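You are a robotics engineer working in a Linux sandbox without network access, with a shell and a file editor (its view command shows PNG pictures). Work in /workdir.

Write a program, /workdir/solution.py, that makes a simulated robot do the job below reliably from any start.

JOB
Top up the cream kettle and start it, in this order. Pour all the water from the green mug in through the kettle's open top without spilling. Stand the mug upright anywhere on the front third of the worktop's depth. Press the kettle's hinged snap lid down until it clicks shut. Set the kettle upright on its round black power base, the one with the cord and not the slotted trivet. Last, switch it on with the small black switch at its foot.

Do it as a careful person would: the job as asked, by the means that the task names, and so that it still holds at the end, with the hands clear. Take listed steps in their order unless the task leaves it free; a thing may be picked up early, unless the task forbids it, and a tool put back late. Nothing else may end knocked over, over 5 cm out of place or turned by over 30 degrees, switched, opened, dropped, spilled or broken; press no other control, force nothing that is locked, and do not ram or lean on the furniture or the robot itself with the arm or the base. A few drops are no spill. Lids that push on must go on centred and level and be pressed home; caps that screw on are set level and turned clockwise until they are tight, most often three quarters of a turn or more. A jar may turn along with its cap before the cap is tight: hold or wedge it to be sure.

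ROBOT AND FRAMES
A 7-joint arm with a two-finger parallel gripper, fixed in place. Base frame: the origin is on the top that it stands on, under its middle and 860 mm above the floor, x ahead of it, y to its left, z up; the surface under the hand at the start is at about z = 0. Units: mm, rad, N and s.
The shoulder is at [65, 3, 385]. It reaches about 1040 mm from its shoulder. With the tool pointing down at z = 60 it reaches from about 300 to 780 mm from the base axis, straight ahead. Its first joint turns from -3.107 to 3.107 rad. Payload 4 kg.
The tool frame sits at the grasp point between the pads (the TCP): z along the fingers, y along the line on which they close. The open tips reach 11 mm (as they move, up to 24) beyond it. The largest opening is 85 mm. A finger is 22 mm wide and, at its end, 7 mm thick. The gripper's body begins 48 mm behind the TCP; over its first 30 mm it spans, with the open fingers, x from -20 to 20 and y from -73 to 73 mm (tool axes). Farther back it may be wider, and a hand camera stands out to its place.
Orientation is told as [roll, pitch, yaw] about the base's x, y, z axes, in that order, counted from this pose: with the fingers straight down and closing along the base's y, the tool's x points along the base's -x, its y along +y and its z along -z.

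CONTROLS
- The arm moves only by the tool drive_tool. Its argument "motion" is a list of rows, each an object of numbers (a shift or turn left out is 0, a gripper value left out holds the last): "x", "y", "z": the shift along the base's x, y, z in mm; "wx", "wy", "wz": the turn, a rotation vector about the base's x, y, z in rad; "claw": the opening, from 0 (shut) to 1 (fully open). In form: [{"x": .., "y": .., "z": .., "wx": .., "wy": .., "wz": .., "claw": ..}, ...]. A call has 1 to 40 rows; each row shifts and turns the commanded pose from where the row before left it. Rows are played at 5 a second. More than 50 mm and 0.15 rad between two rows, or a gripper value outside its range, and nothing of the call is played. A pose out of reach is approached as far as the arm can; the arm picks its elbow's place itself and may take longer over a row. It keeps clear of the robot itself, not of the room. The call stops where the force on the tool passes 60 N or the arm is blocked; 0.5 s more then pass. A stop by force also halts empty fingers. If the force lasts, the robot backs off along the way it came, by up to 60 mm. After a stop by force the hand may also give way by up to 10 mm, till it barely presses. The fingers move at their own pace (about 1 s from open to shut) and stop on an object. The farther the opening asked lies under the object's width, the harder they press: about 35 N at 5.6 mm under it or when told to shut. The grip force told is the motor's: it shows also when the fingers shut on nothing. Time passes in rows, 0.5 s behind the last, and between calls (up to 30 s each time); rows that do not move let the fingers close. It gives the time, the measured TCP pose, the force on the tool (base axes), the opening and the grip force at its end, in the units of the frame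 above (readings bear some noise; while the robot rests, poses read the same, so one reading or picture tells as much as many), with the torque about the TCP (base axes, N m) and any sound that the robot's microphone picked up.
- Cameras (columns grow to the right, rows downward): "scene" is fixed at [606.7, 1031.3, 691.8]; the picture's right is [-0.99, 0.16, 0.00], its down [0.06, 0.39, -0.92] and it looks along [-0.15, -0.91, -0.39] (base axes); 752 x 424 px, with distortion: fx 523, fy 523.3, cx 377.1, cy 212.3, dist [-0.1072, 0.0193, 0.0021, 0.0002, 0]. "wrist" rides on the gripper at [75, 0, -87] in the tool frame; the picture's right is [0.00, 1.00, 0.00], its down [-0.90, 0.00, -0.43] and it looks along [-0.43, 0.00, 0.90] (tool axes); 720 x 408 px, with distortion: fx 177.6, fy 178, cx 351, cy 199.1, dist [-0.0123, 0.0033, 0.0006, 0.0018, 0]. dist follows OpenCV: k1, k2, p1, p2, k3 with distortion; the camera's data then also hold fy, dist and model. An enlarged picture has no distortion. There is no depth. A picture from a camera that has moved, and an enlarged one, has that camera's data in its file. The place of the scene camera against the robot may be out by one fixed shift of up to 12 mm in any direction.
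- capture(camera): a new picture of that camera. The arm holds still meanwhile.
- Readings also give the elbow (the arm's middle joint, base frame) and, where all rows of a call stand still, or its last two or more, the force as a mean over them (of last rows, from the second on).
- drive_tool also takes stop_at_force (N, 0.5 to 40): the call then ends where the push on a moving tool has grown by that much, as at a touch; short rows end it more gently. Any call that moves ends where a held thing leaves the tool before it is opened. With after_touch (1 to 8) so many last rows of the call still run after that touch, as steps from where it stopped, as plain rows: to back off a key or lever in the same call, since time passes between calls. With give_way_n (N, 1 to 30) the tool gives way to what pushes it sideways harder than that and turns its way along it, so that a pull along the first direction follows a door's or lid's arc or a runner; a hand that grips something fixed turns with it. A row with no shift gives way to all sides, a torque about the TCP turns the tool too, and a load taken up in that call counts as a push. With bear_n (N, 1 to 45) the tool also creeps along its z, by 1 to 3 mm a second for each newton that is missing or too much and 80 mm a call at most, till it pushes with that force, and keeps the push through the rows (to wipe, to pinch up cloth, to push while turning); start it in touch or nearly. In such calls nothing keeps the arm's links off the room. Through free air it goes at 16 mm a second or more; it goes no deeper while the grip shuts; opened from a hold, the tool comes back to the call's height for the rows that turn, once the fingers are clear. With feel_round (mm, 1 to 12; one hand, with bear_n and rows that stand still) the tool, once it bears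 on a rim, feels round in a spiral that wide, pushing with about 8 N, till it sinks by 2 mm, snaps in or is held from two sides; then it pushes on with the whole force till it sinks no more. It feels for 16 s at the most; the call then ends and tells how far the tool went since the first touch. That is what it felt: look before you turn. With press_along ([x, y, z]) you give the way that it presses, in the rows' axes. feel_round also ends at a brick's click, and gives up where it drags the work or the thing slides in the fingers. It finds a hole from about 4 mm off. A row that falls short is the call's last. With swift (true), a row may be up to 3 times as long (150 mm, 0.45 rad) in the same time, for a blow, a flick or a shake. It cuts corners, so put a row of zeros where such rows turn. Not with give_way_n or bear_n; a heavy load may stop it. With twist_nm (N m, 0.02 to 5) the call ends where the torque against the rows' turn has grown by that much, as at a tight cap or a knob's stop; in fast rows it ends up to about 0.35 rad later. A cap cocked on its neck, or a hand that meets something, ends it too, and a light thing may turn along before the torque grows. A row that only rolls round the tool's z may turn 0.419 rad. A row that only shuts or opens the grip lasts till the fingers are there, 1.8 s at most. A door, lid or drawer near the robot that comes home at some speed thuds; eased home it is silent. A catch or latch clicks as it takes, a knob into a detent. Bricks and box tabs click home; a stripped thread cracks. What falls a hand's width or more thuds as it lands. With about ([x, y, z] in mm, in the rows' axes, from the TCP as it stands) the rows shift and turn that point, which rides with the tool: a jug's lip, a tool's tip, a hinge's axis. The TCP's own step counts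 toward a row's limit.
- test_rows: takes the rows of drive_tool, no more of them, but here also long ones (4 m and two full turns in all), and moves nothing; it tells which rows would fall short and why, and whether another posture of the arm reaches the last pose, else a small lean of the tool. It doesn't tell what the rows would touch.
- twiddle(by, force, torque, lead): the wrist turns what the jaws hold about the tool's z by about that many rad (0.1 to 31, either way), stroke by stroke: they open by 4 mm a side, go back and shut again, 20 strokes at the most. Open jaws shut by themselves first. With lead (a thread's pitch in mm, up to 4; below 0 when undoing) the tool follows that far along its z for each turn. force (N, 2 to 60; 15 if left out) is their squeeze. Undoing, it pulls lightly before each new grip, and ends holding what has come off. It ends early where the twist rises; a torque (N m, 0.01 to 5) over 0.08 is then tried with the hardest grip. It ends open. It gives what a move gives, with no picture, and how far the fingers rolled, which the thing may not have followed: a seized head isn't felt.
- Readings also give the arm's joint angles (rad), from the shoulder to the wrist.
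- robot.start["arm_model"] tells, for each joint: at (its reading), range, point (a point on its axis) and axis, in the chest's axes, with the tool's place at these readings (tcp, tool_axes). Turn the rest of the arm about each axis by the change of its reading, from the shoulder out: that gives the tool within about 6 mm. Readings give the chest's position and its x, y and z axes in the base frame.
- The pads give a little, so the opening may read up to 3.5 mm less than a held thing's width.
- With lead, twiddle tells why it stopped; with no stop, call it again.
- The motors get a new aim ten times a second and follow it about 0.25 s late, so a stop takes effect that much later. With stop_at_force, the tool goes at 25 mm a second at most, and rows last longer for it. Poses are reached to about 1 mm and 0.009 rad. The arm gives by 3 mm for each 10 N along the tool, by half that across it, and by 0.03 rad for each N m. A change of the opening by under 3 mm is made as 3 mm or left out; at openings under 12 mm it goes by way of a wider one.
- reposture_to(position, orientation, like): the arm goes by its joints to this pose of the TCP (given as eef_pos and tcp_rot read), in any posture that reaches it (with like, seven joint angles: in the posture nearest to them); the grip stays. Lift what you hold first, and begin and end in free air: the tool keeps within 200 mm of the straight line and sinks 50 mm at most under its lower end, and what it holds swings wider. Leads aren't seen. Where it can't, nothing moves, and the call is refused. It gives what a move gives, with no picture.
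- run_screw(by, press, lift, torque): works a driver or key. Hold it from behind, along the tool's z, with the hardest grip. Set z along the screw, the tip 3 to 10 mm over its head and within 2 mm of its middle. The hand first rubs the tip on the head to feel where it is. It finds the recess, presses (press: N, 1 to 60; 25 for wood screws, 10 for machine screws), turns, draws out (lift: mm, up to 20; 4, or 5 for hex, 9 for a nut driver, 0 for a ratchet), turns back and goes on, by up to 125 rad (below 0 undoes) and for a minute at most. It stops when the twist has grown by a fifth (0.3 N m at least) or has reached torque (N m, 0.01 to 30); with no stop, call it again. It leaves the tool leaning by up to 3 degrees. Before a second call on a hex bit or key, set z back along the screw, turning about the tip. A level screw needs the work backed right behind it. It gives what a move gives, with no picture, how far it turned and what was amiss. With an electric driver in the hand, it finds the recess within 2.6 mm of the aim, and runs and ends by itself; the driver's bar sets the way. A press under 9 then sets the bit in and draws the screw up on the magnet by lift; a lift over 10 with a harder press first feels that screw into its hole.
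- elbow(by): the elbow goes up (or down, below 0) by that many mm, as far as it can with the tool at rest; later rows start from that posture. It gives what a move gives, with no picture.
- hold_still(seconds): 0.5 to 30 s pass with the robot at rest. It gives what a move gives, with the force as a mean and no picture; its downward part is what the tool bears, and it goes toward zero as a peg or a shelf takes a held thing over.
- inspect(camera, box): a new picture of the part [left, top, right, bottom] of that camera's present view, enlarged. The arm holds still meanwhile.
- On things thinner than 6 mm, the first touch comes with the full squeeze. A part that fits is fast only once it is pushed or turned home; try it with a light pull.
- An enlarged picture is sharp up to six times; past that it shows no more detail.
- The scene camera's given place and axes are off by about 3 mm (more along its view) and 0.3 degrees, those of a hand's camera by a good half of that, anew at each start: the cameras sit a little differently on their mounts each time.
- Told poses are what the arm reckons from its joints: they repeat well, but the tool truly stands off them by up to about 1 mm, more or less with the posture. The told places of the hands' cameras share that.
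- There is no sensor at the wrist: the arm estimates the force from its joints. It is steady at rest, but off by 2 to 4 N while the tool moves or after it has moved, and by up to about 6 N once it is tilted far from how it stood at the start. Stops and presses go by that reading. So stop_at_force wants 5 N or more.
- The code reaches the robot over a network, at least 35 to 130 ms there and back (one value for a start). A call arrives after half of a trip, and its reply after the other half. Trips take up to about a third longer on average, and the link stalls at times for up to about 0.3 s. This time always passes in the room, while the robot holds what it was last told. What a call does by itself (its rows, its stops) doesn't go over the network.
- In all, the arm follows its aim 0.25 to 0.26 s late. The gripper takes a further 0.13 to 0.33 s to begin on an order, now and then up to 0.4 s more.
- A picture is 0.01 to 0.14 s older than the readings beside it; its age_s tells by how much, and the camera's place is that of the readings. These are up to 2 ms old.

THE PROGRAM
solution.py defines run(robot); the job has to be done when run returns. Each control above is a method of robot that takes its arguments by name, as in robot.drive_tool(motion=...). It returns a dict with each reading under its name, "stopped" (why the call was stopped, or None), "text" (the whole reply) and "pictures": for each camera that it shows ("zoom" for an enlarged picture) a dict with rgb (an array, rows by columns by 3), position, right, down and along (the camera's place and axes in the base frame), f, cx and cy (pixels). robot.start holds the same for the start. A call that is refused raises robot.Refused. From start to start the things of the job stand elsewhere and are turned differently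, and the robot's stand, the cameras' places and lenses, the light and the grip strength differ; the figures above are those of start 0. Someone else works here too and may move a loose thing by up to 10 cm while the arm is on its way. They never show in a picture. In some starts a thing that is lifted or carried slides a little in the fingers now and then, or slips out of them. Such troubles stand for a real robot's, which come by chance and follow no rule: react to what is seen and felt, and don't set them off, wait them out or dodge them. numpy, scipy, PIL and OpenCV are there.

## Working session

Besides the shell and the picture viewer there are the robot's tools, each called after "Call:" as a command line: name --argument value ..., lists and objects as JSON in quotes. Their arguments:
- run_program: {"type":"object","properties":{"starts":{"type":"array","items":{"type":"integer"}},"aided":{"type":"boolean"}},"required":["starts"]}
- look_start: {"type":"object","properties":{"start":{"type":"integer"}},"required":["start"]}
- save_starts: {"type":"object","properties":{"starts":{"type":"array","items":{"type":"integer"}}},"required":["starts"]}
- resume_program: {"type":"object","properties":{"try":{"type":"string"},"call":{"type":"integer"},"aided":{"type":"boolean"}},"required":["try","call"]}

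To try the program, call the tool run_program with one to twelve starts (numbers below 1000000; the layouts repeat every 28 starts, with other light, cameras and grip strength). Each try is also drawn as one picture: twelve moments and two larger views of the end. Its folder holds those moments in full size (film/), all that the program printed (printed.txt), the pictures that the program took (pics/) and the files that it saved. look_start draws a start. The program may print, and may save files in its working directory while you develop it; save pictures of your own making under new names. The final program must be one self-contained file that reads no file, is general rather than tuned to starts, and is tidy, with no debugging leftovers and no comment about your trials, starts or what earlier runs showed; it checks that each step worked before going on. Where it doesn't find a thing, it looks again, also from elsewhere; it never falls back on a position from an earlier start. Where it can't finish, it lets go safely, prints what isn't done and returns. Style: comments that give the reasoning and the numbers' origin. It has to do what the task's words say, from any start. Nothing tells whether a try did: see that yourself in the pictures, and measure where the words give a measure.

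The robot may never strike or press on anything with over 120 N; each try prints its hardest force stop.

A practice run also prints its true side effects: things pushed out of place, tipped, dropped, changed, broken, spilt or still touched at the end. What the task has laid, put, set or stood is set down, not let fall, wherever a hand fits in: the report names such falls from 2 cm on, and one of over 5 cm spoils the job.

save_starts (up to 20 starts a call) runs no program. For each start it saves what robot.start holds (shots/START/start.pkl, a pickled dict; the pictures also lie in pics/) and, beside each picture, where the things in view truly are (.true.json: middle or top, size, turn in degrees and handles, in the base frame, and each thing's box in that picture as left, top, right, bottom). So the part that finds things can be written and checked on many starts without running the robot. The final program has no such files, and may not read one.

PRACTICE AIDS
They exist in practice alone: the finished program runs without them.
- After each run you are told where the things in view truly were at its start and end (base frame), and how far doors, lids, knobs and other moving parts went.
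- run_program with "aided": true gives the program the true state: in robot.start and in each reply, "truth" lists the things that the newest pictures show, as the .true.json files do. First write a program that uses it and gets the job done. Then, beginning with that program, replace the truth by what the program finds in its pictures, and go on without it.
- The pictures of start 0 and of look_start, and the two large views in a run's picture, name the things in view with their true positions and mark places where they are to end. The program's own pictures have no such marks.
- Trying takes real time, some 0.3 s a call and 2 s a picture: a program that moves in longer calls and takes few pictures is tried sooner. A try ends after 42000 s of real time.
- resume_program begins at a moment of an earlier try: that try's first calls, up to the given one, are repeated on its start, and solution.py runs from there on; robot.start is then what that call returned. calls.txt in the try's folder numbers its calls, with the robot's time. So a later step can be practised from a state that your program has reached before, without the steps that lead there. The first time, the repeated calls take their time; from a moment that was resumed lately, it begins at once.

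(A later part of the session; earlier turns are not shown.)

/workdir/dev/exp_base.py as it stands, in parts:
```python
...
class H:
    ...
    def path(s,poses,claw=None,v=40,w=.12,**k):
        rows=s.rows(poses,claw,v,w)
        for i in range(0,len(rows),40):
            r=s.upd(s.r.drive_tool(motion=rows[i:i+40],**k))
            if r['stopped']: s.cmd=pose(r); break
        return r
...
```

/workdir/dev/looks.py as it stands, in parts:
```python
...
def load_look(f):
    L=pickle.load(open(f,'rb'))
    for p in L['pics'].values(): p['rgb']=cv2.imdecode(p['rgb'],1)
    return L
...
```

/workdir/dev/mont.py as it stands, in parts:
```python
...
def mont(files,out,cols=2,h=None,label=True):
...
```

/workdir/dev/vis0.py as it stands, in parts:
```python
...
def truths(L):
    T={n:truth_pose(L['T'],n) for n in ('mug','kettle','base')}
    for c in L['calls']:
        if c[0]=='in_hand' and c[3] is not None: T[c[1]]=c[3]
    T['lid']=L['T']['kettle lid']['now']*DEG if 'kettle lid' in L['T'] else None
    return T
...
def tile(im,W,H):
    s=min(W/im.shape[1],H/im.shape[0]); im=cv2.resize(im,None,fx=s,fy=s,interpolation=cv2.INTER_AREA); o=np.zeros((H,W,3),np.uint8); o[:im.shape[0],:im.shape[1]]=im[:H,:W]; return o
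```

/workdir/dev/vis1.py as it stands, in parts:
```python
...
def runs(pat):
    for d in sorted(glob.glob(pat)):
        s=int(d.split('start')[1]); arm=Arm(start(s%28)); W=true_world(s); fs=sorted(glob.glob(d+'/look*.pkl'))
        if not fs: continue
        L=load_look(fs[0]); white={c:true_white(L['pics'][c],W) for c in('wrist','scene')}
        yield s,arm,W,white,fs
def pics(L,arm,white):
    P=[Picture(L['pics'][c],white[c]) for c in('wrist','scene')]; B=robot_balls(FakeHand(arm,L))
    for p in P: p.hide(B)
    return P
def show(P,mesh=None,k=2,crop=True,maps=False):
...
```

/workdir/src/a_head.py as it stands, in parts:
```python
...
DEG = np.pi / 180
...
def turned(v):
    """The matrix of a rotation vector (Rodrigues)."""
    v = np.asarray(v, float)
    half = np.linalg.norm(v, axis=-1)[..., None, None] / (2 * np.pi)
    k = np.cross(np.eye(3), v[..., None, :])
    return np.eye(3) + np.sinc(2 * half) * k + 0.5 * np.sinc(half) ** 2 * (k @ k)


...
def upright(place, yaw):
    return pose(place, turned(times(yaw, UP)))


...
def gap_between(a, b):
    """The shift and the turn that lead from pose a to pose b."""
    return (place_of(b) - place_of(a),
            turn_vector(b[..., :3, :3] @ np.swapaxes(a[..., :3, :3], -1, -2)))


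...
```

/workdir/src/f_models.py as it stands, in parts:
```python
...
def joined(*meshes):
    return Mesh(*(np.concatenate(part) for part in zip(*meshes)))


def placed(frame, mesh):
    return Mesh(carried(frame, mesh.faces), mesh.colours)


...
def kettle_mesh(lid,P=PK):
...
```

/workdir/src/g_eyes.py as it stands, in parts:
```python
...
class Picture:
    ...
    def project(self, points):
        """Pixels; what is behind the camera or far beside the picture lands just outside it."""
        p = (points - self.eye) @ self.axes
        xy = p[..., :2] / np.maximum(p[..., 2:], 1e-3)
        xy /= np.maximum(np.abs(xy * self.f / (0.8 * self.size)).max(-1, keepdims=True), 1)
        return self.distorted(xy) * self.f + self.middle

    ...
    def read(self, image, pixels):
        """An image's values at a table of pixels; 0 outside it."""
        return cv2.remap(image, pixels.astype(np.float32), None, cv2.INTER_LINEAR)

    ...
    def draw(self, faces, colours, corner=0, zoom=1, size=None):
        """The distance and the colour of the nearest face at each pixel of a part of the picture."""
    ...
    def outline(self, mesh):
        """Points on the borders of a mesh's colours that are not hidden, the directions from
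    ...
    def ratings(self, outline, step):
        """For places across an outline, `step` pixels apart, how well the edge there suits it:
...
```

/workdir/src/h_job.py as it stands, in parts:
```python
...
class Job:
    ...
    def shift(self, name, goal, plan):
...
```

```bash
cd /workdir && for f in load tru looks vis0 vis1 v5 stub x_common; do echo "### $f"; cat dev/$f.py; done; cat dev/mk.sh; ls runs; ls shots | wc -l
```

```text
### load
import sys,glob,pickle,time,json; sys.path.insert(0,'/workdir/dev')
for _f in sorted(glob.glob('/workdir/src/?_*.py')): exec(compile(open(_f).read(),_f,'exec'))
import truth as TR
np.set_printoptions(precision=2,suppress=True,linewidth=170)
def true_pose(t,off):
    y=t['yaw']*DEG; p=np.array(t['centre'])-off*heading(y); p[2]=0; return upright(p,y)
def true_world(s):
    T=TR.things(s); c,U,V=TR.roomT(s); w=World()
    w.room=upright(c+8*U+9*V,np.arctan2(U[1],U[0])); w.mug=true_pose(T['mug'],19); w.kettle=true_pose(T['kettle'],31.33)
    b=np.array(T['kettle base']['top']); b[2]=0; w.base=upright(b,0)
    def tall(p):
        P=carried(inverse(w.room),p)*[1,1,0]
        d=np.minimum(to_line(P,np.array([[-330,-462,0],[-258,-453,0.]]))-47,to_line(P,np.array([[-330,-348,0],[-278,-358,0.]]))-47)
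        d=np.minimum(d,np.minimum(to_line(P,np.array([[-410,-482,0],[-330,-462,0.]])),to_line(P,np.array([[-430,-320,0],[-330,-348,0.]])))-30)
        d=np.minimum(d,to_line(P,np.array([[-500,-450,0],[-505,-335,0.]]))-40)
        return np.minimum(d,300-np.abs(p-place_of(w.base))[...,:2].max(-1))
    w.tall=tall
    return w
def start(s): return pickle.load(open(f'/workdir/shots/{s}/start.pkl','rb'))
def hp(t): # heading and dip of the tool
    z=t[:3,2]; return round(np.arctan2(z[1],z[0])/DEG),round(-np.arcsin(z[2])/DEG)
def why(arm,w,ways,n=600):
    cost,f=ways; i=np.random.default_rng(0).choice(len(cost),min(n,len(cost)),replace=False); legs=f(i)
    for k,leg in enumerate(legs):
        re=arm.in_reach(leg.path)
        h=least_gap(lambda p:w.distance(p,leg.touch),leg.path,hand_balls(leg.opening))>leg.margin
        print(' leg',k,'reach',re.mean(0),'\n    hand',h.mean(0))
        if leg.load:
            parts,held,touch=leg.load
            print('    load',(least_gap(lambda p:w.distance(p,touch),leg.path@np.broadcast_to(held,(len(i),4,4))[:,None],parts)>leg.margin).mean(0))
    print(' all',(spare_room(arm,w,legs)>0).mean())
### tru
# ---- truth poses (dev only)
from scipy.optimize import least_squares
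def truth_pose(T,name,guess=None):
    t=T.get(name if name!='base' else 'kettle base')
    if t is None: return None
    if name=='base':
        if 'top' not in t: return None
        return upright(np.array(t['top'])*[1,1,0],0)
    off,zc,hd={'mug':(19,47.5,[72.8,0,56]),'kettle':(31.33,98,[125.3,0,113])}[name]
    y=t['yaw']*DEG; g=upright(np.array(t['centre'])-off*heading(y)-zc*UP,y)
    if t['tilt']==0 and name=='mug': return g
    if guess is not None and t['tilt']>20: g=guess
    A=[[off,0,zc],hd]; B=[t['centre'],t['handles'][0]]
    if name=='kettle':
        for k,a in (('kettle lid',[61.5,0,199]),('kettle switch',[36,-62.4,22])):
            if k in T: A.append(a); B.append(T[k]['pivot'])
    A=np.array(A,float); B=np.array(B,float)
    P=lambda x: pose(x[:3])@about(place_of(g),x[3:]/100)@g
    def res(x):
        p=P(x); r=[(carried(p,A)-B).ravel(),[(tilt_of(p)/DEG-t['tilt'])*(.3 if t['tilt'] else 1)],[wrapped(yaw_of(p)-y)/DEG*(.7 if t['tilt']<60 else 0)]]
        r.append(gap_between(guess if guess is not None else g,p)[1]/DEG*.03)
        return np.concatenate(r)
    return P(least_squares(res,np.full(6,.01)).x)
def merged(*replies):
    T={}
    for r in replies:
        for t in r.get('truth',[]):
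            if t['name']=='mug' and t['centre'][2]==628: continue
            if t['name']=='kettle base' and 'top' not in t: T['base body']=t; continue
            T[t['name']]=t
    return T
### looks
import pickle,cv2,glob,numpy as np
def load_look(f):
    L=pickle.load(open(f,'rb'))
    for p in L['pics'].values(): p['rgb']=cv2.imdecode(p['rgb'],1)
    return L
if __name__=='__main__':
    import sys; sys.path.insert(0,'/workdir/dev'); import mont
    ims=[]
    for f in sorted(glob.glob(sys.argv[1]+'/look*.pkl')):
        L=load_look(f); im=L['pics'][sys.argv[2]]['rgb'][:,:,::-1].copy()
        cv2.putText(im,f[-6:-4]+' '+'>'.join(L['by'][-3:])+' '+','.join(c[0]+':'+str(c[1])[:6] if c[0] in('find','in_hand') else c[0] for c in L['calls'])[:40],(4,20),0,.6,(0,255,255),1); ims.append(im)
    mont.mont(ims,'/tmp/a.png',4,270)
### vis0
exec(open('/workdir/dev/load.py').read())
exec(open('/workdir/dev/tru.py').read())
from looks import load_look
import lib0, mont
def truths(L):
    T={n:truth_pose(L['T'],n) for n in ('mug','kettle','base')}
    for c in L['calls']:
        if c[0]=='in_hand' and c[3] is not None: T[c[1]]=c[3]
    T['lid']=L['T']['kettle lid']['now']*DEG if 'kettle lid' in L['T'] else None
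    return T
def npic(p): return {k:(np.array(v,float) if isinstance(v,(list,tuple)) else v) for k,v in p.items()}
def overlay(p,meshes,box=None,k=3):
    p=npic(p); h,w=p['rgb'].shape[:2]; m=joined(*meshes); c=m.faces.mean(1)-p['position']
    ok=((m.faces-p['position'])@p['along']>.3*np.linalg.norm(m.faces-p['position'],axis=-1)).all(1)&((np.cross(m.faces[:,2]-m.faces[:,0],m.faces[:,3]-m.faces[:,1])*c).sum(1)<0)
    px=(lib0.project(p,m.faces)+.5)*k-.5; lab=np.full((h*k,w*k),9,np.uint8)
    for i in np.argsort(-np.linalg.norm(c,axis=1)):
        if ok[i]: cv2.fillConvexPoly(lab,np.round(px[i]*16).astype(np.int32),int(m.colours[i]),shift=4)
    im=cv2.resize((255*(p['rgb'][:,:,::-1]/255.)**.6).astype(np.uint8),None,fx=k,fy=k,interpolation=cv2.INTER_CUBIC)
    e=(lab!=np.roll(lab,1,0))|(lab!=np.roll(lab,1,1)); yy,xx=np.indices(e.shape); im[e&((xx//3+yy//3)%4==0)]=(255,0,255)
    ys,xs=np.nonzero(lab<9)
    if not len(ys): return im[:50,:50]
    return im[max(ys.min()-25,0):ys.max()+25,max(xs.min()-25,0):xs.max()+25]
def tile(im,W,H):
    s=min(W/im.shape[1],H/im.shape[0]); im=cv2.resize(im,None,fx=s,fy=s,interpolation=cv2.INTER_AREA); o=np.zeros((H,W,3),np.uint8); o[:im.shape[0],:im.shape[1]]=im[:H,:W]; return o
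### vis1
exec(open('/workdir/dev/vis0.py').read())
class FakeHand:
    def __init__(s,arm,L): s.arm=arm; s.tool=L['tool']; s.q=L['q']; s.width=L['width']
def true_white(p,W):
    P=Picture(p,128); pts=carried(W.room,choices(np.arange(-640,-30,20),np.arange(-230,-20,20),[0]).T); px=P.project(pts)[None]
    c=P.read(P.rgb,px)[0]; c=c[c.sum(1)>0]; c=c[np.argsort(c.sum(1))[len(c)//2:]]; return np.median(c,0)
def runs(pat):
    for d in sorted(glob.glob(pat)):
        s=int(d.split('start')[1]); arm=Arm(start(s%28)); W=true_world(s); fs=sorted(glob.glob(d+'/look*.pkl'))
        if not fs: continue
        L=load_look(fs[0]); white={c:true_white(L['pics'][c],W) for c in('wrist','scene')}
        yield s,arm,W,white,fs
def pics(L,arm,white):
    P=[Picture(L['pics'][c],white[c]) for c in('wrist','scene')]; B=robot_balls(FakeHand(arm,L))
    for p in P: p.hide(B)
    return P
def show(P,mesh=None,k=2,crop=True,maps=False):
    im=(np.clip(P.maps[...,[2,0,1]]*[.5,1,1],0,1)*255).astype(np.uint8) if maps else (255*(P.rgb[:,:,::-1]/255.)**.7).astype(np.uint8)
    im=cv2.resize(im,None,fx=k,fy=k,interpolation=cv2.INTER_CUBIC); m=cv2.resize(np.uint8(P.cover<FAR),None,fx=k,fy=k,interpolation=cv2.INTER_NEAREST); im[(m>cv2.erode(m,None))]=(255,200,0)
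    if mesh is not None:
        o=P.outline(mesh)
        if len(o.points)<3: return im
        px=(P.project(o.points)+.5)*k-.5
        for p,c in zip(px,o.colours): cv2.circle(im,tuple(np.rint(p).astype(int)),1,[(0,255,0),(0,255,255),(255,0,255),(255,255,255)][c],-1)
        if crop: a=np.maximum(px.min(0)-30,0).astype(int); b=(px.max(0)+30).astype(int); im=im[a[1]:b[1],a[0]:b[0]]
    return im
### v5
exec(open('/workdir/dev/vis1.py').read())
ims=[]
for s,arm,W,white,fs in runs('runs/019_start1'):
    for n in (2,3,4,10,17,18):
        L=load_look(fs[n-1]); T=truths(L); P=pics(L,arm,white)
        m=joined(*[placed(T[n],m) for n,m in(('mug',mug_mesh()),('kettle',kettle_mesh(T['lid'] or 0))) if T[n] is not None])
        ims+=[show(P[0],m,1,False),show(P[0],None,1,False,True),show(P[1],None,1,False,True)]
mont.mont(ims,'/tmp/a.png',3,340)
### stub
exec(open('/workdir/dev/tru.py').read())
def packed(p):
    p=dict(p); p['rgb']=cv2.imencode('.png',np.ascontiguousarray(p['rgb']))[1]; return p
class Eyes:
    def __init__(s,robot,hand): s.r=robot; s.h=hand; s.n=0; s.W=true_world(START); s.T={}; s.rec=None; os.makedirs('looks',exist_ok=True)
    def look(s):
        a=s.r.capture(camera='wrist'); b=s.r.capture(camera='scene'); s.T=merged(a,b); s.n+=1
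        s.rec=dict(pics={'wrist':packed(a['pictures']['wrist']),'scene':packed(b['pictures']['scene'])},tool=s.h.tool,q=s.h.q,width=s.h.width,T=s.T,calls=[],call=s.r.n,by=[f.name for f in __import__('traceback').extract_stack()[-5:-1]])
        s.log()
    def log(s,*c):
        if s.rec is None: return
        if c: s.rec['calls'].append(c)
        pickle.dump(s.rec,open(f'look{s.n:02d}.pkl','wb'))
    def room(s,g): s.log('room',g); return s.W.room
    def find(s,name,w):
        p=truth_pose(s.T,name); s.log('find',name,getattr(w,name),w.lid,p)
        if p is None or tilt_of(p)>8*DEG: return None
        return upright(place_of(p),yaw_of(p))
    def in_hand(s,name,g):
        p=truth_pose(s.T,name,g); s.log('in_hand',name,g,p)
        if p is not None:
            d=gap_between(g@pose(50*UP),p@pose(50*UP)); print('   hold',name,'d',d[0].round(),(d[1]/DEG).round(),'tilt',round(tilt_of(p)/DEG),file=s.r.f)
        return p
    def lid(s,w):
        a=s.T['kettle lid']['now']*DEG if 'kettle lid' in s.T else w.lid; s.log('lid',a); return LID_OPEN if a>.7 else LID_AJAR
    def tall(s,w):
        s.log('tall'); return s.W.tall
_run=run
def run(robot):
    R=Spy(robot); t=time.time()
    try: _run(R)
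    finally: print('calls',R.n,'real %.0f cpu %.0f'%(time.time()-t,time.process_time())); R.f.close()
### x_common

# ======== dev only
import os,re,sys,pickle,time,json
sys.path.insert(0,'/workdir/dev'); import truth as TR
np.set_printoptions(precision=2,suppress=True,linewidth=170)
START=int(re.search(r'start(\d+)',os.getcwd()).group(1))
def true_pose(t,off):
    y=t['yaw']*DEG; p=np.array(t['centre'])-off*heading(y); p[2]=0; return upright(p,y)
def true_world(s):
    T=TR.things(s); c,U,V=TR.roomT(s); w=World()
    w.room=upright(c+8*U+9*V,np.arctan2(U[1],U[0])); w.mug=true_pose(T['mug'],19); w.kettle=true_pose(T['kettle'],31.33)
    b=np.array(T['kettle base']['top']); b[2]=0; w.base=upright(b,0)
    def tall(p):
        P=carried(inverse(w.room),p)*[1,1,0]
        d=np.minimum(to_line(P,np.array([[-330,-462,0],[-258,-453,0.]]))-47,to_line(P,np.array([[-330,-348,0],[-278,-358,0.]]))-47)
        d=np.minimum(d,np.minimum(to_line(P,np.array([[-410,-482,0],[-330,-462,0.]])),to_line(P,np.array([[-430,-320,0],[-330,-348,0.]])))-30)
        d=np.minimum(d,to_line(P,np.array([[-500,-450,0],[-505,-335,0.]]))-40)
        return np.minimum(d,300-np.abs(p-place_of(w.base))[...,:2].max(-1))
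    w.tall=tall
    return w
def hp(t):
    z=t[:3,2]; return round(np.arctan2(z[1],z[0])/DEG),round(-np.arcsin(z[2])/DEG)
class Spy:
    """robot wrapper that keeps the truth and logs"""
    def __init__(s,r,verbose=True):
        s.r=r; s.start=dict(r.start); s.Refused=r.Refused; s.T={}; s.n=0; s.v=verbose; s.last={}; s.f=open('spy.txt','w')
        if 'arm_model' not in s.start:
            st=pickle.load(open(f'/workdir/shots/{START%28}/start.pkl','rb')); s.start['arm_model']=st['arm_model']
        s.upd(r.start)
    def upd(s,r):
        ch=[]
        for t in r.get('truth',[]):
            if t['name']=='mug' and t['centre'][2]==628: continue
            if t['name'] not in ('mug','kettle','kettle lid','kettle switch','kettle base') or t['name']=='kettle base' and 'top' not in t: continue
            v=[t.get(k) for k in ('centre','top','yaw','tilt','now') if k in t]
            if t['name'] in('kettle lid','kettle switch'): v=round(t['now'])
            if s.last.get(t['name'],v)!=v: ch.append((t['name'].replace('kettle ',''),v))
            s.last[t['name']]=v; s.T[t['name']]=t
        return ch
    def __getattr__(s,name):
        f=getattr(s.r,name)
        def g(**k):
            r=f(**k); s.n+=1; ch=s.upd(r)
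            if s.v and ('eef_pos' in r and (name!='reposture_to' or r['stopped']) or ch):
                print(' ',s.n,sys._getframe(3).f_code.co_name[:9],name[:5],*([r['time_s'],np.round(r['eef_pos']).astype(int),'F',np.round(r['wrist_force']).astype(int),'w',r['grip_width'],round(r['finger_force']),(r['stopped'] or '')[:60],r.get('heard','')] if 'eef_pos' in r else []),str(ch).replace('.0,',',').replace('.0]',']').replace("'",'') if ch else '',flush=True,file=s.f)
            return r
        return g
#!/bin/bash
cd /workdir; for f in src/?_*.py dev/x_common.py dev/$1; do cat $f; echo; echo; done > solution.py
003_start3
004_start3
005_start14
006_start14
007_start20
008_start20
009_start11
009_start39
009_start67
011_start123
011_start151
011_start179
011_start207
011_start235
011_start95
013_start263
013_start291
013_start319
013_start347
013_start375
013_start403
016_start0
016_start3
017_start235
017_start3
017_start319
018_start3
018_start319
019_start1
019_start10
019_start13
019_start2
019_start21
019_start235
019_start319
019_start4
019_start5
019_start6
019_start7
019_start8
71
```

```bash
cd /workdir && export OMP_NUM_THREADS=1 OPENBLAS_NUM_THREADS=1 && cat dev/mont.py dev/truth.py | head -80; python dev/looks.py runs/019_start1 wrist; ls runs/019_start1
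```

```text
import sys,cv2,numpy as np
def mont(files,out,cols=2,h=None,label=True):
    ims=[cv2.imread(f) if isinstance(f,str) else f for f in files]
    if h: ims=[cv2.resize(i,(int(i.shape[1]*h/i.shape[0]),h),interpolation=cv2.INTER_AREA if i.shape[0]>h else cv2.INTER_CUBIC) for i in ims]
    H=max(i.shape[0] for i in ims); W=max(i.shape[1] for i in ims)
    rows=(len(ims)+cols-1)//cols
    M=np.zeros((rows*H,cols*W,3),np.uint8)
    for k,i in enumerate(ims):
        if label and isinstance(files[k],str): cv2.putText(i,files[k].split('/')[-1][:-4],(4,14),0,.5,(0,255,255),1)
        M[k//cols*H:k//cols*H+i.shape[0],k%cols*W:k%cols*W+i.shape[1]]=i
    cv2.imwrite(out,M)
if __name__=='__main__':
    mont(sys.argv[4:],sys.argv[1],int(sys.argv[2]),int(sys.argv[3]) or None)
import json,numpy as np
def things(s):
    T={}
    for c in ('wrist','scene'):
        for t in json.load(open(f'/workdir/shots/{s%28}/pics/000_{c}.true.json'))['things']:
            if t['name']=='mug' and t['centre'][2]>560: continue
            T[t['name']]=t
    return T
def room(s):
    """yaw, u of the worktop's end, v of its front edge"""
    s%=28; yaw={7:45,10:45,21:-45}.get(s,0); T=things(s)
    if 'worktop' in T: return 0.,T['worktop']['top'][0]+775.5,93.
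    if s==18: return 0.,889.5,93.
    a=np.radians(yaw); b=T['kettle base']['top']; return a,round((b[0]*np.cos(a)+b[1]*np.sin(a)-667)/50)*50+789.5,93.
def roomT(s):
    a,u,v=room(s); U=np.array([np.cos(a),np.sin(a),0]); V=np.array([-np.sin(a),np.cos(a),0]); return u*U+v*V,U,V
calls.txt
film
film.png
look01.pkl
look02.pkl
look03.pkl
look04.pkl
look05.pkl
look06.pkl
look07.pkl
look08.pkl
look09.pkl
look10.pkl
look11.pkl
look12.pkl
look13.pkl
look14.pkl
look15.pkl
look16.pkl
look17.pkl
look18.pkl
look19.pkl
look20.pkl
look21.pkl
look22.pkl
looks
pics
printed.txt
solution.py
spy.txt
```

View /tmp/a.png

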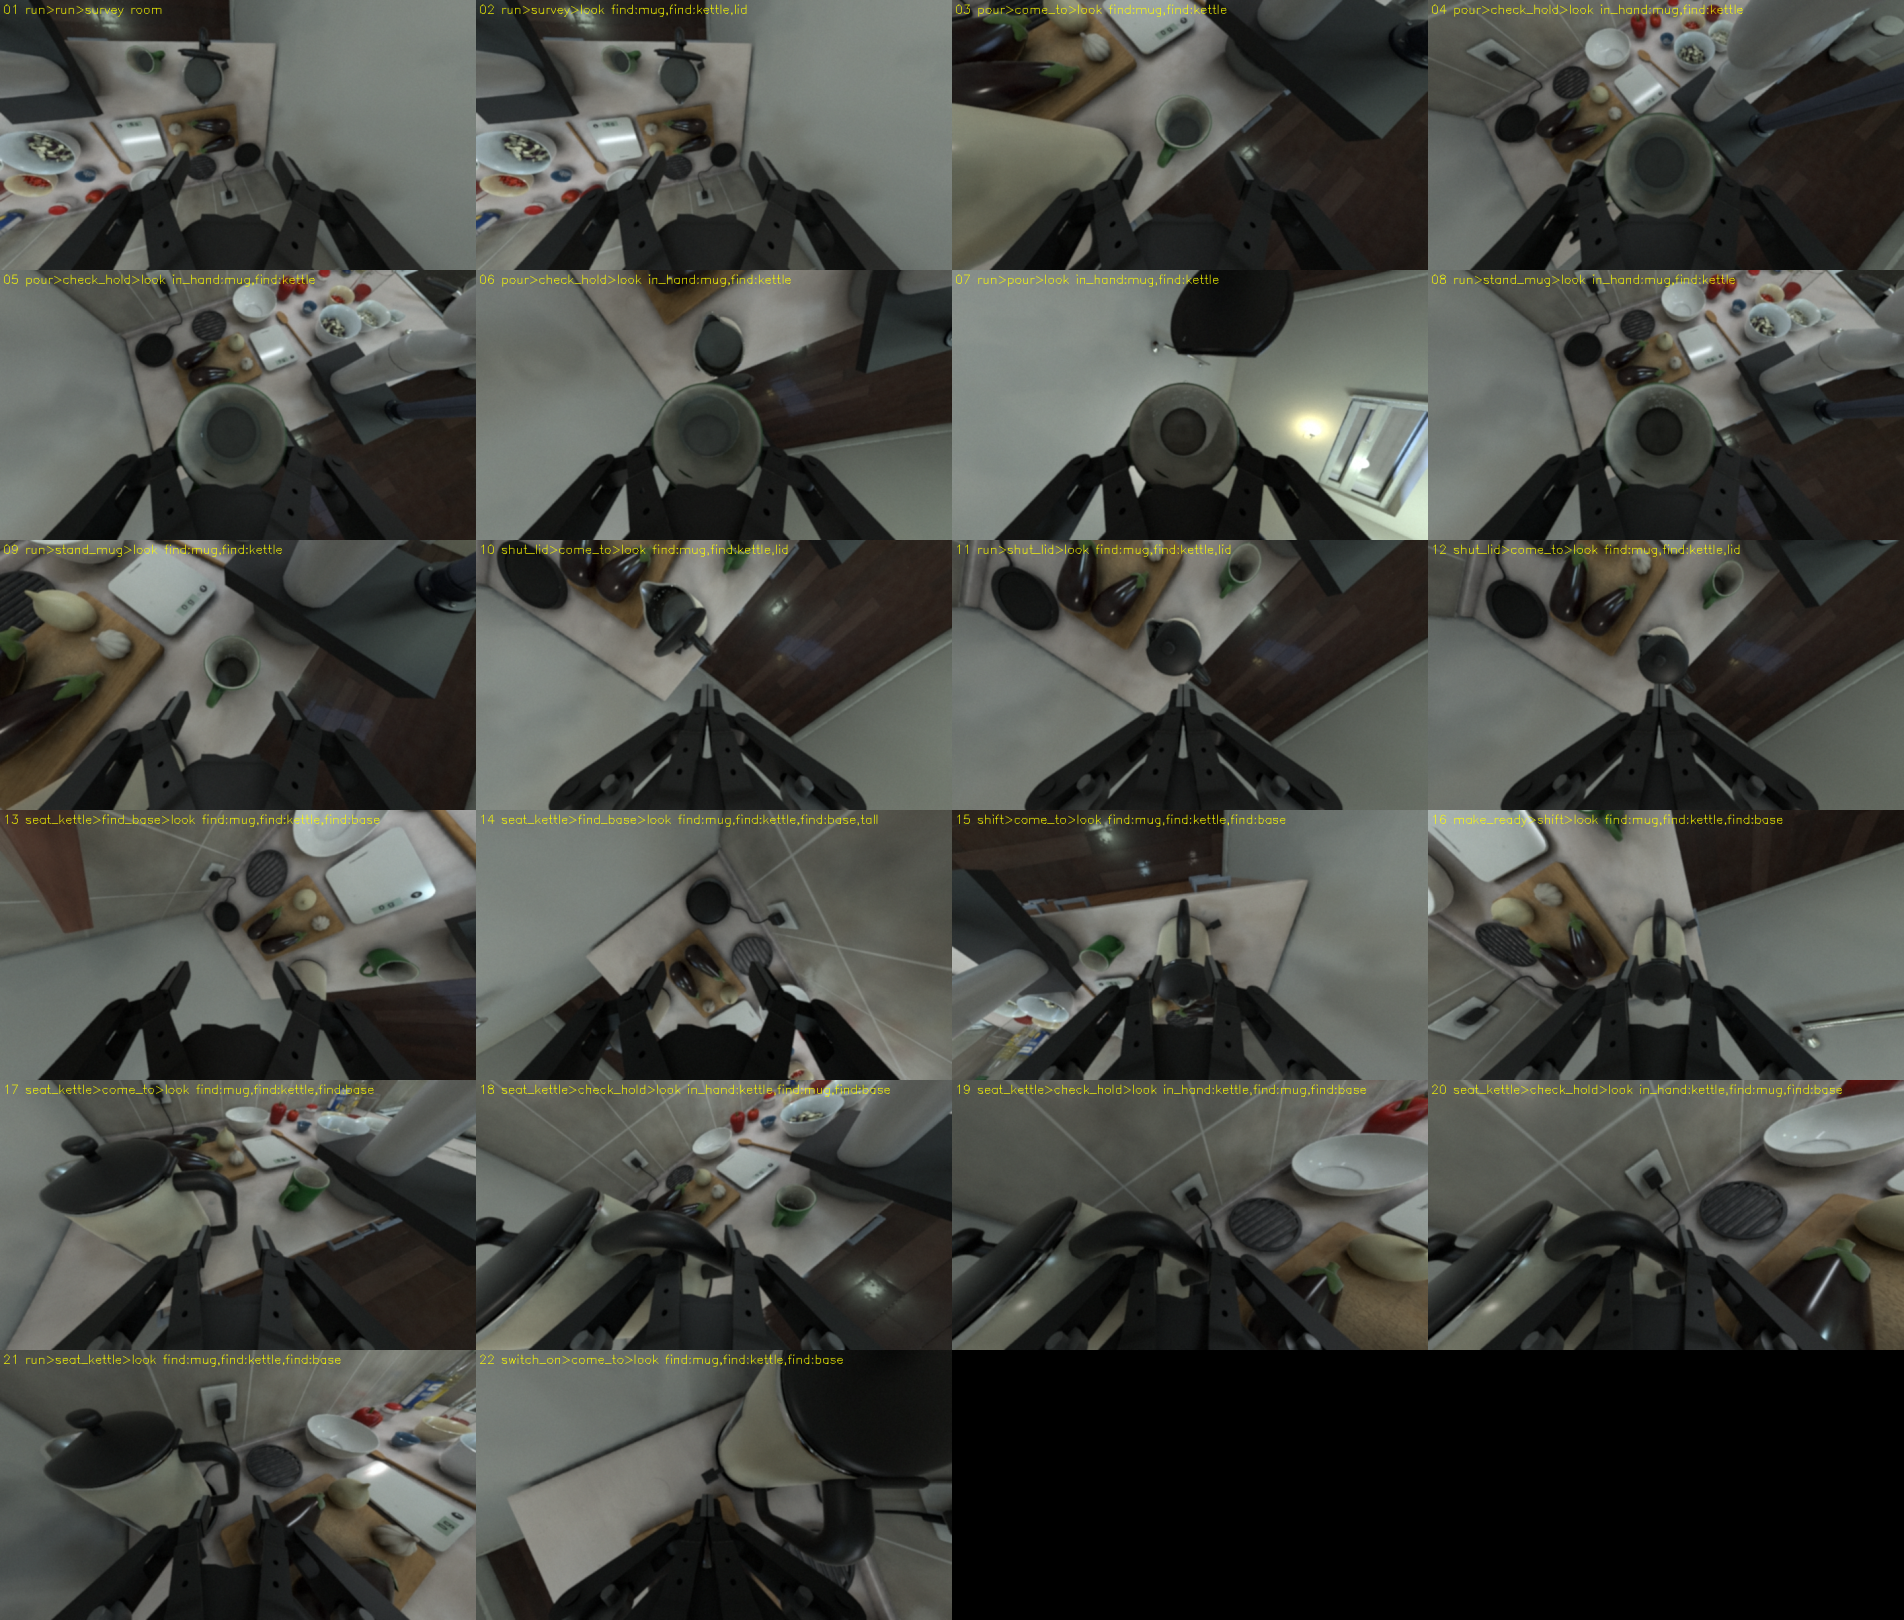

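```bash
cd /workdir && export OMP_NUM_THREADS=1 OPENBLAS_NUM_THREADS=1 && cat > dev/v6.py <<'E'
exec(open('/workdir/dev/vis1.py').read())
rng=np.random.default_rng(1)
for s,arm,W,white,fs in runs(sys.argv[1]):
    for f in fs:
        L=load_look(f); T=truths(L); P=pics(L,arm,white)
        for c in L['calls']:
            if c[0]!='find' or c[4] is None or c[1] not in sys.argv[2]: continue
            n=c[1]; t=c[4]; mesh={'mug':mug_mesh,'kettle':lambda:kettle_mesh(T['lid'] if T['lid'] is not None else c[3]),'base':base_mesh}[n]()
            g=t@upright(np.r_[rng.normal(size=2)*6,0],rng.normal()*.1)
            t0=time.time()
            m=fit(P,[1,1],mesh,g,np.array([10,10,0,0,0,.2,6,6,6]),[20,8,4])
            d=gap_between(t,m.pose)
            print(s,f[-6:-4],L['by'][-2],n,'err',d[0][:2].round(1),(d[1][2]/DEG).round(1),'shift',m.shift.round(1),'ev %.0f q %.2f'%(m.evidence,m.quality),m.lengths.round(),'%.2fs'%(time.time()-t0))
E
python dev/v6.py runs/019_start1 mug,kettle,base
```

```text
1 02 survey mug err [-2.8  1.5] 0.6 shift [-5.4  3.2 -5.7] ev 303 q 0.34 [527. 369.] 0.07s
1 02 survey kettle err [-1.7 -2.9] 0.0 shift [-6.2  3.4 -2.3] ev 675 q 0.33 [ 991. 1040.] 0.08s
1 03 come_to mug err [ 3.8 -2.4] 2.6 shift [-0.1  2.4 -3. ] ev 294 q 0.25 [869. 301.] 0.07s
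1 03 come_to kettle err [ 0.9 -0.9] -0.6 shift [-4.7  5.3 -1.6] ev 562 q 0.49 [687. 467.] 0.06s
1 04 check_hold kettle err [ 3.  -3.6] 0.1 shift [-2.2  3.4 -1.8] ev 507 q 0.33 [ 485. 1050.] 0.07s
1 05 check_hold kettle err [ 9.5 -5.8] -0.1 shift [ 2.6  2.4 -0.2] ev 387 q 0.19 [ 965. 1041.] 0.08s
1 06 check_hold kettle err [-0.7 -3.7] 0.0 shift [-5.   1.8 -3.1] ev 676 q 0.30 [1232. 1043.] 0.08s
1 07 pour kettle err [ 0.  -1.3] 0.0 shift [-4.3  5.1 -2.4] ev 663 q 0.42 [ 516. 1052.] 0.08s
1 08 stand_mug kettle err [ 8.4 -5.5] -0.7 shift [ 2.2  3.3 -0.3] ev 428 q 0.22 [ 919. 1057.] 0.08s
1 09 stand_mug mug err [ 3.1 -4.2] 2.5 shift [-1.   3.4 -2.6] ev 342 q 0.29 [850. 317.] 0.07s
1 09 stand_mug kettle err [ 1.5 -1.8] -0.4 shift [-1.4  3.1 -3.8] ev 440 q 0.46 [210. 742.] 0.05s
1 10 come_to mug err [-2.  -4.2] 2.0 shift [-5.2  1.8 -4.1] ev 345 q 0.42 [451. 366.] 0.07s
1 10 come_to kettle err [ 0.8 -3.5] -0.4 shift [-3.4  2.3 -2.5] ev 864 q 0.40 [1092. 1058.] 0.08s
1 11 shut_lid mug err [-2.  -1.5] 0.5 shift [-4.6  2.2 -5.5] ev 357 q 0.37 [600. 367.] 0.07s
1 11 shut_lid kettle err [ 2.2 -1.6] -0.7 shift [-2.2  5.1 -1.7] ev 662 q 0.37 [ 765. 1009.] 0.08s
1 12 come_to mug err [-2.1 -2.4] 1.6 shift [-5.   2.4 -5.1] ev 347 q 0.37 [572. 367.] 0.07s
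1 12 come_to kettle err [ 1.9 -2.8] -0.9 shift [-2.6  4.9 -1.1] ev 599 q 0.36 [ 685. 1000.] 0.08s
1 13 find_base mug err [-0.2  1.9] -0.9 shift [-2.6  4.2 -6.4] ev 403 q 0.41 [606. 369.] 0.08s
1 13 find_base kettle err [-0.5  0.7] -0.2 shift [-3.1  4.4 -4.5] ev 529 q 0.45 [177. 996.] 0.06s
1 13 find_base base err [ 2.1 -5.5] -2.5 shift [-3.1  2.5 -7.7] ev 145 q 0.43 [174. 162.] 0.07s
1 14 find_base mug err [ 3.2 -4.9] 1.8 shift [-1.   2.4 -3.3] ev 187 q 0.51 [  0. 368.] 0.05s
1 14 find_base kettle err [2.4 0.7] -0.0 shift [-0.4  4.9 -4.1] ev 522 q 0.44 [185. 991.] 0.07s
1 14 find_base base err [ 2.2 -3.2] -10.5 shift [-2.6  3.1 -8.6] ev 155 q 0.35 [276. 161.] 0.07s
1 15 come_to mug err [-3.6 -2.5] 1.7 shift [-6.1  2.1 -5.2] ev 343 q 0.46 [377. 368.] 0.08s
1 15 come_to kettle err [-0.2 -0.6] 0.0 shift [-3.1  3.5 -4.3] ev 767 q 0.41 [909. 950.] 0.08s
1 15 come_to base err [ 7.1 -9.1] -8.2 shift [-1.4  2.5 -5.6] ev 61 q 0.31 [ 34. 161.] 0.05s
1 16 shift mug err [-1.5 -2.7] 0.8 shift [-4.5  2.1 -4.6] ev 312 q 0.51 [241. 369.] 0.08s
1 16 shift kettle err [ 0.8 -2.3] -0.1 shift [-3.7  4.5 -2.7] ev 818 q 0.44 [909. 943.] 0.08s
1 16 shift base err [ 3.  -9.2] -2.9 shift [-3.1  1.8 -5.9] ev 33 q 0.17 [97. 99.] 0.05s
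1 17 come_to mug err [-2.2 -2.3] 1.3 shift [-4.8  2.1 -5.1] ev 378 q 0.47 [436. 370.] 0.07s
1 17 come_to kettle err [ 1.7 -0.6] -0.2 shift [-2.6  6.  -2.6] ev 753 q 0.27 [2215.  551.] 0.07s
1 17 come_to base err [ -0.1 -11.8] -13.3 shift [-0.2  0.3  0. ] ev -18 q -0.08 [222.   0.] 0.04s
1 18 check_hold mug err [-0.7 -1.7] 0.7 shift [-3.5  2.8 -4.8] ev 371 q 0.40 [550. 369.] 0.08s
1 18 check_hold base err [  4.4 -11.3] 5.0 shift [-2.5  3.  -7.3] ev -2 q -0.01 [183.  38.] 0.07s
1 19 check_hold mug err [ 2.1 -4.6] 3.0 shift [-1.4  2.7 -3.7] ev 186 q 0.51 [  0. 367.] 0.05s
1 19 check_hold base err [  2.6 -12. ] -8.1 shift [-5.  -0.1 -5.4] ev 38 q 0.14 [118. 161.] 0.05s
1 20 check_hold mug err [ 6.1 -6.3] 2.6 shift [ 1.2  2.4 -2.4] ev 185 q 0.50 [  0. 367.] 0.04s
1 20 check_hold base err [ 6.6 -8.5] 5.2 shift [-2.3  2.3 -6. ] ev 3 q 0.01 [124. 106.] 0.04s
1 21 seat_kettle mug err [ 3.1 -5.1] 1.1 shift [-0.9  1.9 -3. ] ev 188 q 0.51 [  0. 369.] 0.05s
1 21 seat_kettle kettle err [ 0.6 -0.5] 0.2 shift [-0.1  5.2 -7.7] ev 550 q 0.23 [2150.  278.] 0.07s
1 21 seat_kettle base err [  1.  -10.3] -15.0 shift [-6.4 -0.2 -7.2] ev 2 q 0.00 [308. 161.] 0.05s
1 22 come_to mug err [2.4 1.4] 0.6 shift [-0.3  5.1 -5.7] ev 183 q 0.50 [  0. 369.] 0.05s
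1 22 come_to kettle err [-0.5 -0.2] -0.3 shift [-1.7  5.1 -7.6] ev 669 q 0.20 [2970.  452.] 0.09s
```

```bash
cd /workdir && export OMP_NUM_THREADS=1 OPENBLAS_NUM_THREADS=1 && cat > dev/cal.py <<'E'
exec(open('/workdir/dev/vis1.py').read())
from scipy.optimize import minimize
import copy
def scene_of(L):
    T=truths(L); o={}
    for n in ('mug','kettle','base'):
        if T[n] is not None: o[n]=T[n]
    if 'kettle' in o and T['lid'] is None: del o['kettle']
    return o,T['lid']
def meshes(o,lid):
    return {n:placed(t,{'mug':mug_mesh,'kettle':lambda:kettle_mesh(lid),'base':base_mesh}[n]()) for n,t in o.items()}
def offs(P,x):
    Q=copy.copy(P); Q.eye=P.eye+P.axes@x[:3]; Q.axes=P.axes@turned(x[3:]/500); return Q
def occl(P,M,n):
    o=[m for k,m in M.items() if k!=n]
    P.cover=np.minimum(P.robot,cv2.erode(P.draw(*joined(*o))[0],np.ones((3,3)))) if o else P.robot
def calibrate(arm,white,fs,X):
    A=[[],[]]
    for f in fs:
        L=load_look(f); o,lid=scene_of(L); M=meshes(o,lid); held=[c[1] for c in L['calls'] if c[0]=='in_hand']
        for k,P0 in enumerate(pics(L,arm,white)):
            for n in M:
                if n in held: continue
                P=offs(P0,X[k]); occl(P,M,n); ol=P.outline(M[n])
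                if len(ol.points)<20: continue
                px=P.project(ol.points); sl=np.array([((offs(P0,X[k]+e).project(ol.points)-px)*ol.across).sum(1) for e in np.eye(6)]).T
                A[k].append((sl/.3,P.ratings(ol,.3)*ol.length))
    for k in (0,1):
        sl=np.vstack([a for a,b in A[k]]); R=np.vstack([b for a,b in A[k]]); x=np.zeros(6); i=np.arange(len(sl))
        for blur in (6,2):
            Rb=ndimage.gaussian_filter1d(R,blur)
            def c(x):
                t=np.clip(sl@x+24,0,47.99); j=t.astype(int); w=t-j
                return -(Rb[i,j]*(1-w)+Rb[i,j+1]*w).sum()+5*(((x+X[k])/([2,2,2,1.5,1.5,1.5] if k==0 else [8,8,8,2.6,2.6,2.6]))**2).sum()
            x=minimize(c,x,method='Powell',options=dict(xtol=.02,ftol=1e-5)).x
        X[k]=X[k]+x
    return X
if __name__=='__main__':
    import os
    C=pickle.load(open('dev/cams.pkl','rb')) if os.path.exists('dev/cams.pkl') else {}
    for s,arm,W,white,fs in runs('runs/019_*'):
        X=C.get(s,np.zeros((2,6)))
        for it in range(int(sys.argv[1])): X=calibrate(arm,white,fs[1:],X)
        C[s]=X; print(s,X[0].round(1),X[1].round(1),flush=True)
    pickle.dump(C,open('dev/cams.pkl','wb'))
E
time python dev/cal.py 2
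```

```text
1 [ 0.1 -0.6  0.6 -2.   1.7 -0.7] [ 1.1 -2.7 -2.  -3.8 -0.   1.6]
10 [ 0.   1.2 -1.5  2.  -0.4  1.1] [-0.8 -1.3  8.6 -4.   0.2  1. ]
13 [ 2.8  2.2  0.   1.2  1.1 -1.5] [-1.4  2.7 -5.9 -1.9  1.1 -3.1]
2 [ 1.5  0.5 -2.9 -2.2 -0.8  1.1] [-0.2  3.1  6.  -3.3 -0.4  0.2]
21 [ 0.2  1.8 -0.5 -2.5  1.2  1.2] [ 4.   6.3  0.1 -0.7 -2.4  3.4]
235 [-0.8  2.4  1.6 -1.6 -1.2  1.1] [ 2.7 -1.9 -2.2 -1.9  1.2  4.4]
319 [ 1.5  1.   1.   1.1 -2.3  0.4] [ 0.3  3.3 -3.2 -1.9 -1.1  4.4]
4 [-0.9  0.7  1.9 -2.3 -0.2  1.2] [-8.8  5.7 11.7  1.   4.8  1.4]
5 [ 0.4 -0.1  0.3 -2.9  2.2  1.2] [ 4.6  1.8 11.2 -2.4 -1.1  1.3]
6 [-1.3  1.3  1.6 -0.2  2.9 -1.8] [ 3.9  5.9  5.4 -2.7 -1.4  2.4]
7 [-1.5  2.1 -3.1  0.3  0.3  0.1] [-6.9 11.9 11.6  4.4  1.   1.3]
8 [-2.3  2.8 -0.4 -0.8 -0.5  0.3] [ 3.7  8.8  2.3 -2.7 -1.7  1.1]
real	1m10.860s
user	1m10.061s
sys	0m0.647s
```

```bash
cd /workdir && export OMP_NUM_THREADS=1 OPENBLAS_NUM_THREADS=1 && cat > dev/v7.py <<'E'
__name__='x'; exec(open('/workdir/dev/cal.py').read())
C=pickle.load(open('dev/cams.pkl','rb')); ims=[]
for a in sys.argv[2:]:
    s,n,k=map(int,a.split(':'))
    for s,arm,W,white,fs in runs(f'runs/019_start{s}'):
        L=load_look(fs[n-1]); o,lid=scene_of(L); M=meshes(o,lid); P=offs(pics(L,arm,white)[k],C[s][k]); occl(P,M,sys.argv[1])
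        ims.append(tile(show(P,M[sys.argv[1]],5),640,500))
mont.mont(ims,'/tmp/a.png',3)
E
python dev/v7.py kettle 1:2:0 1:6:0 1:10:0 1:12:0 1:15:0 1:17:0 1:22:0 1:2:1 1:12:1
```

```text
(no output)
```

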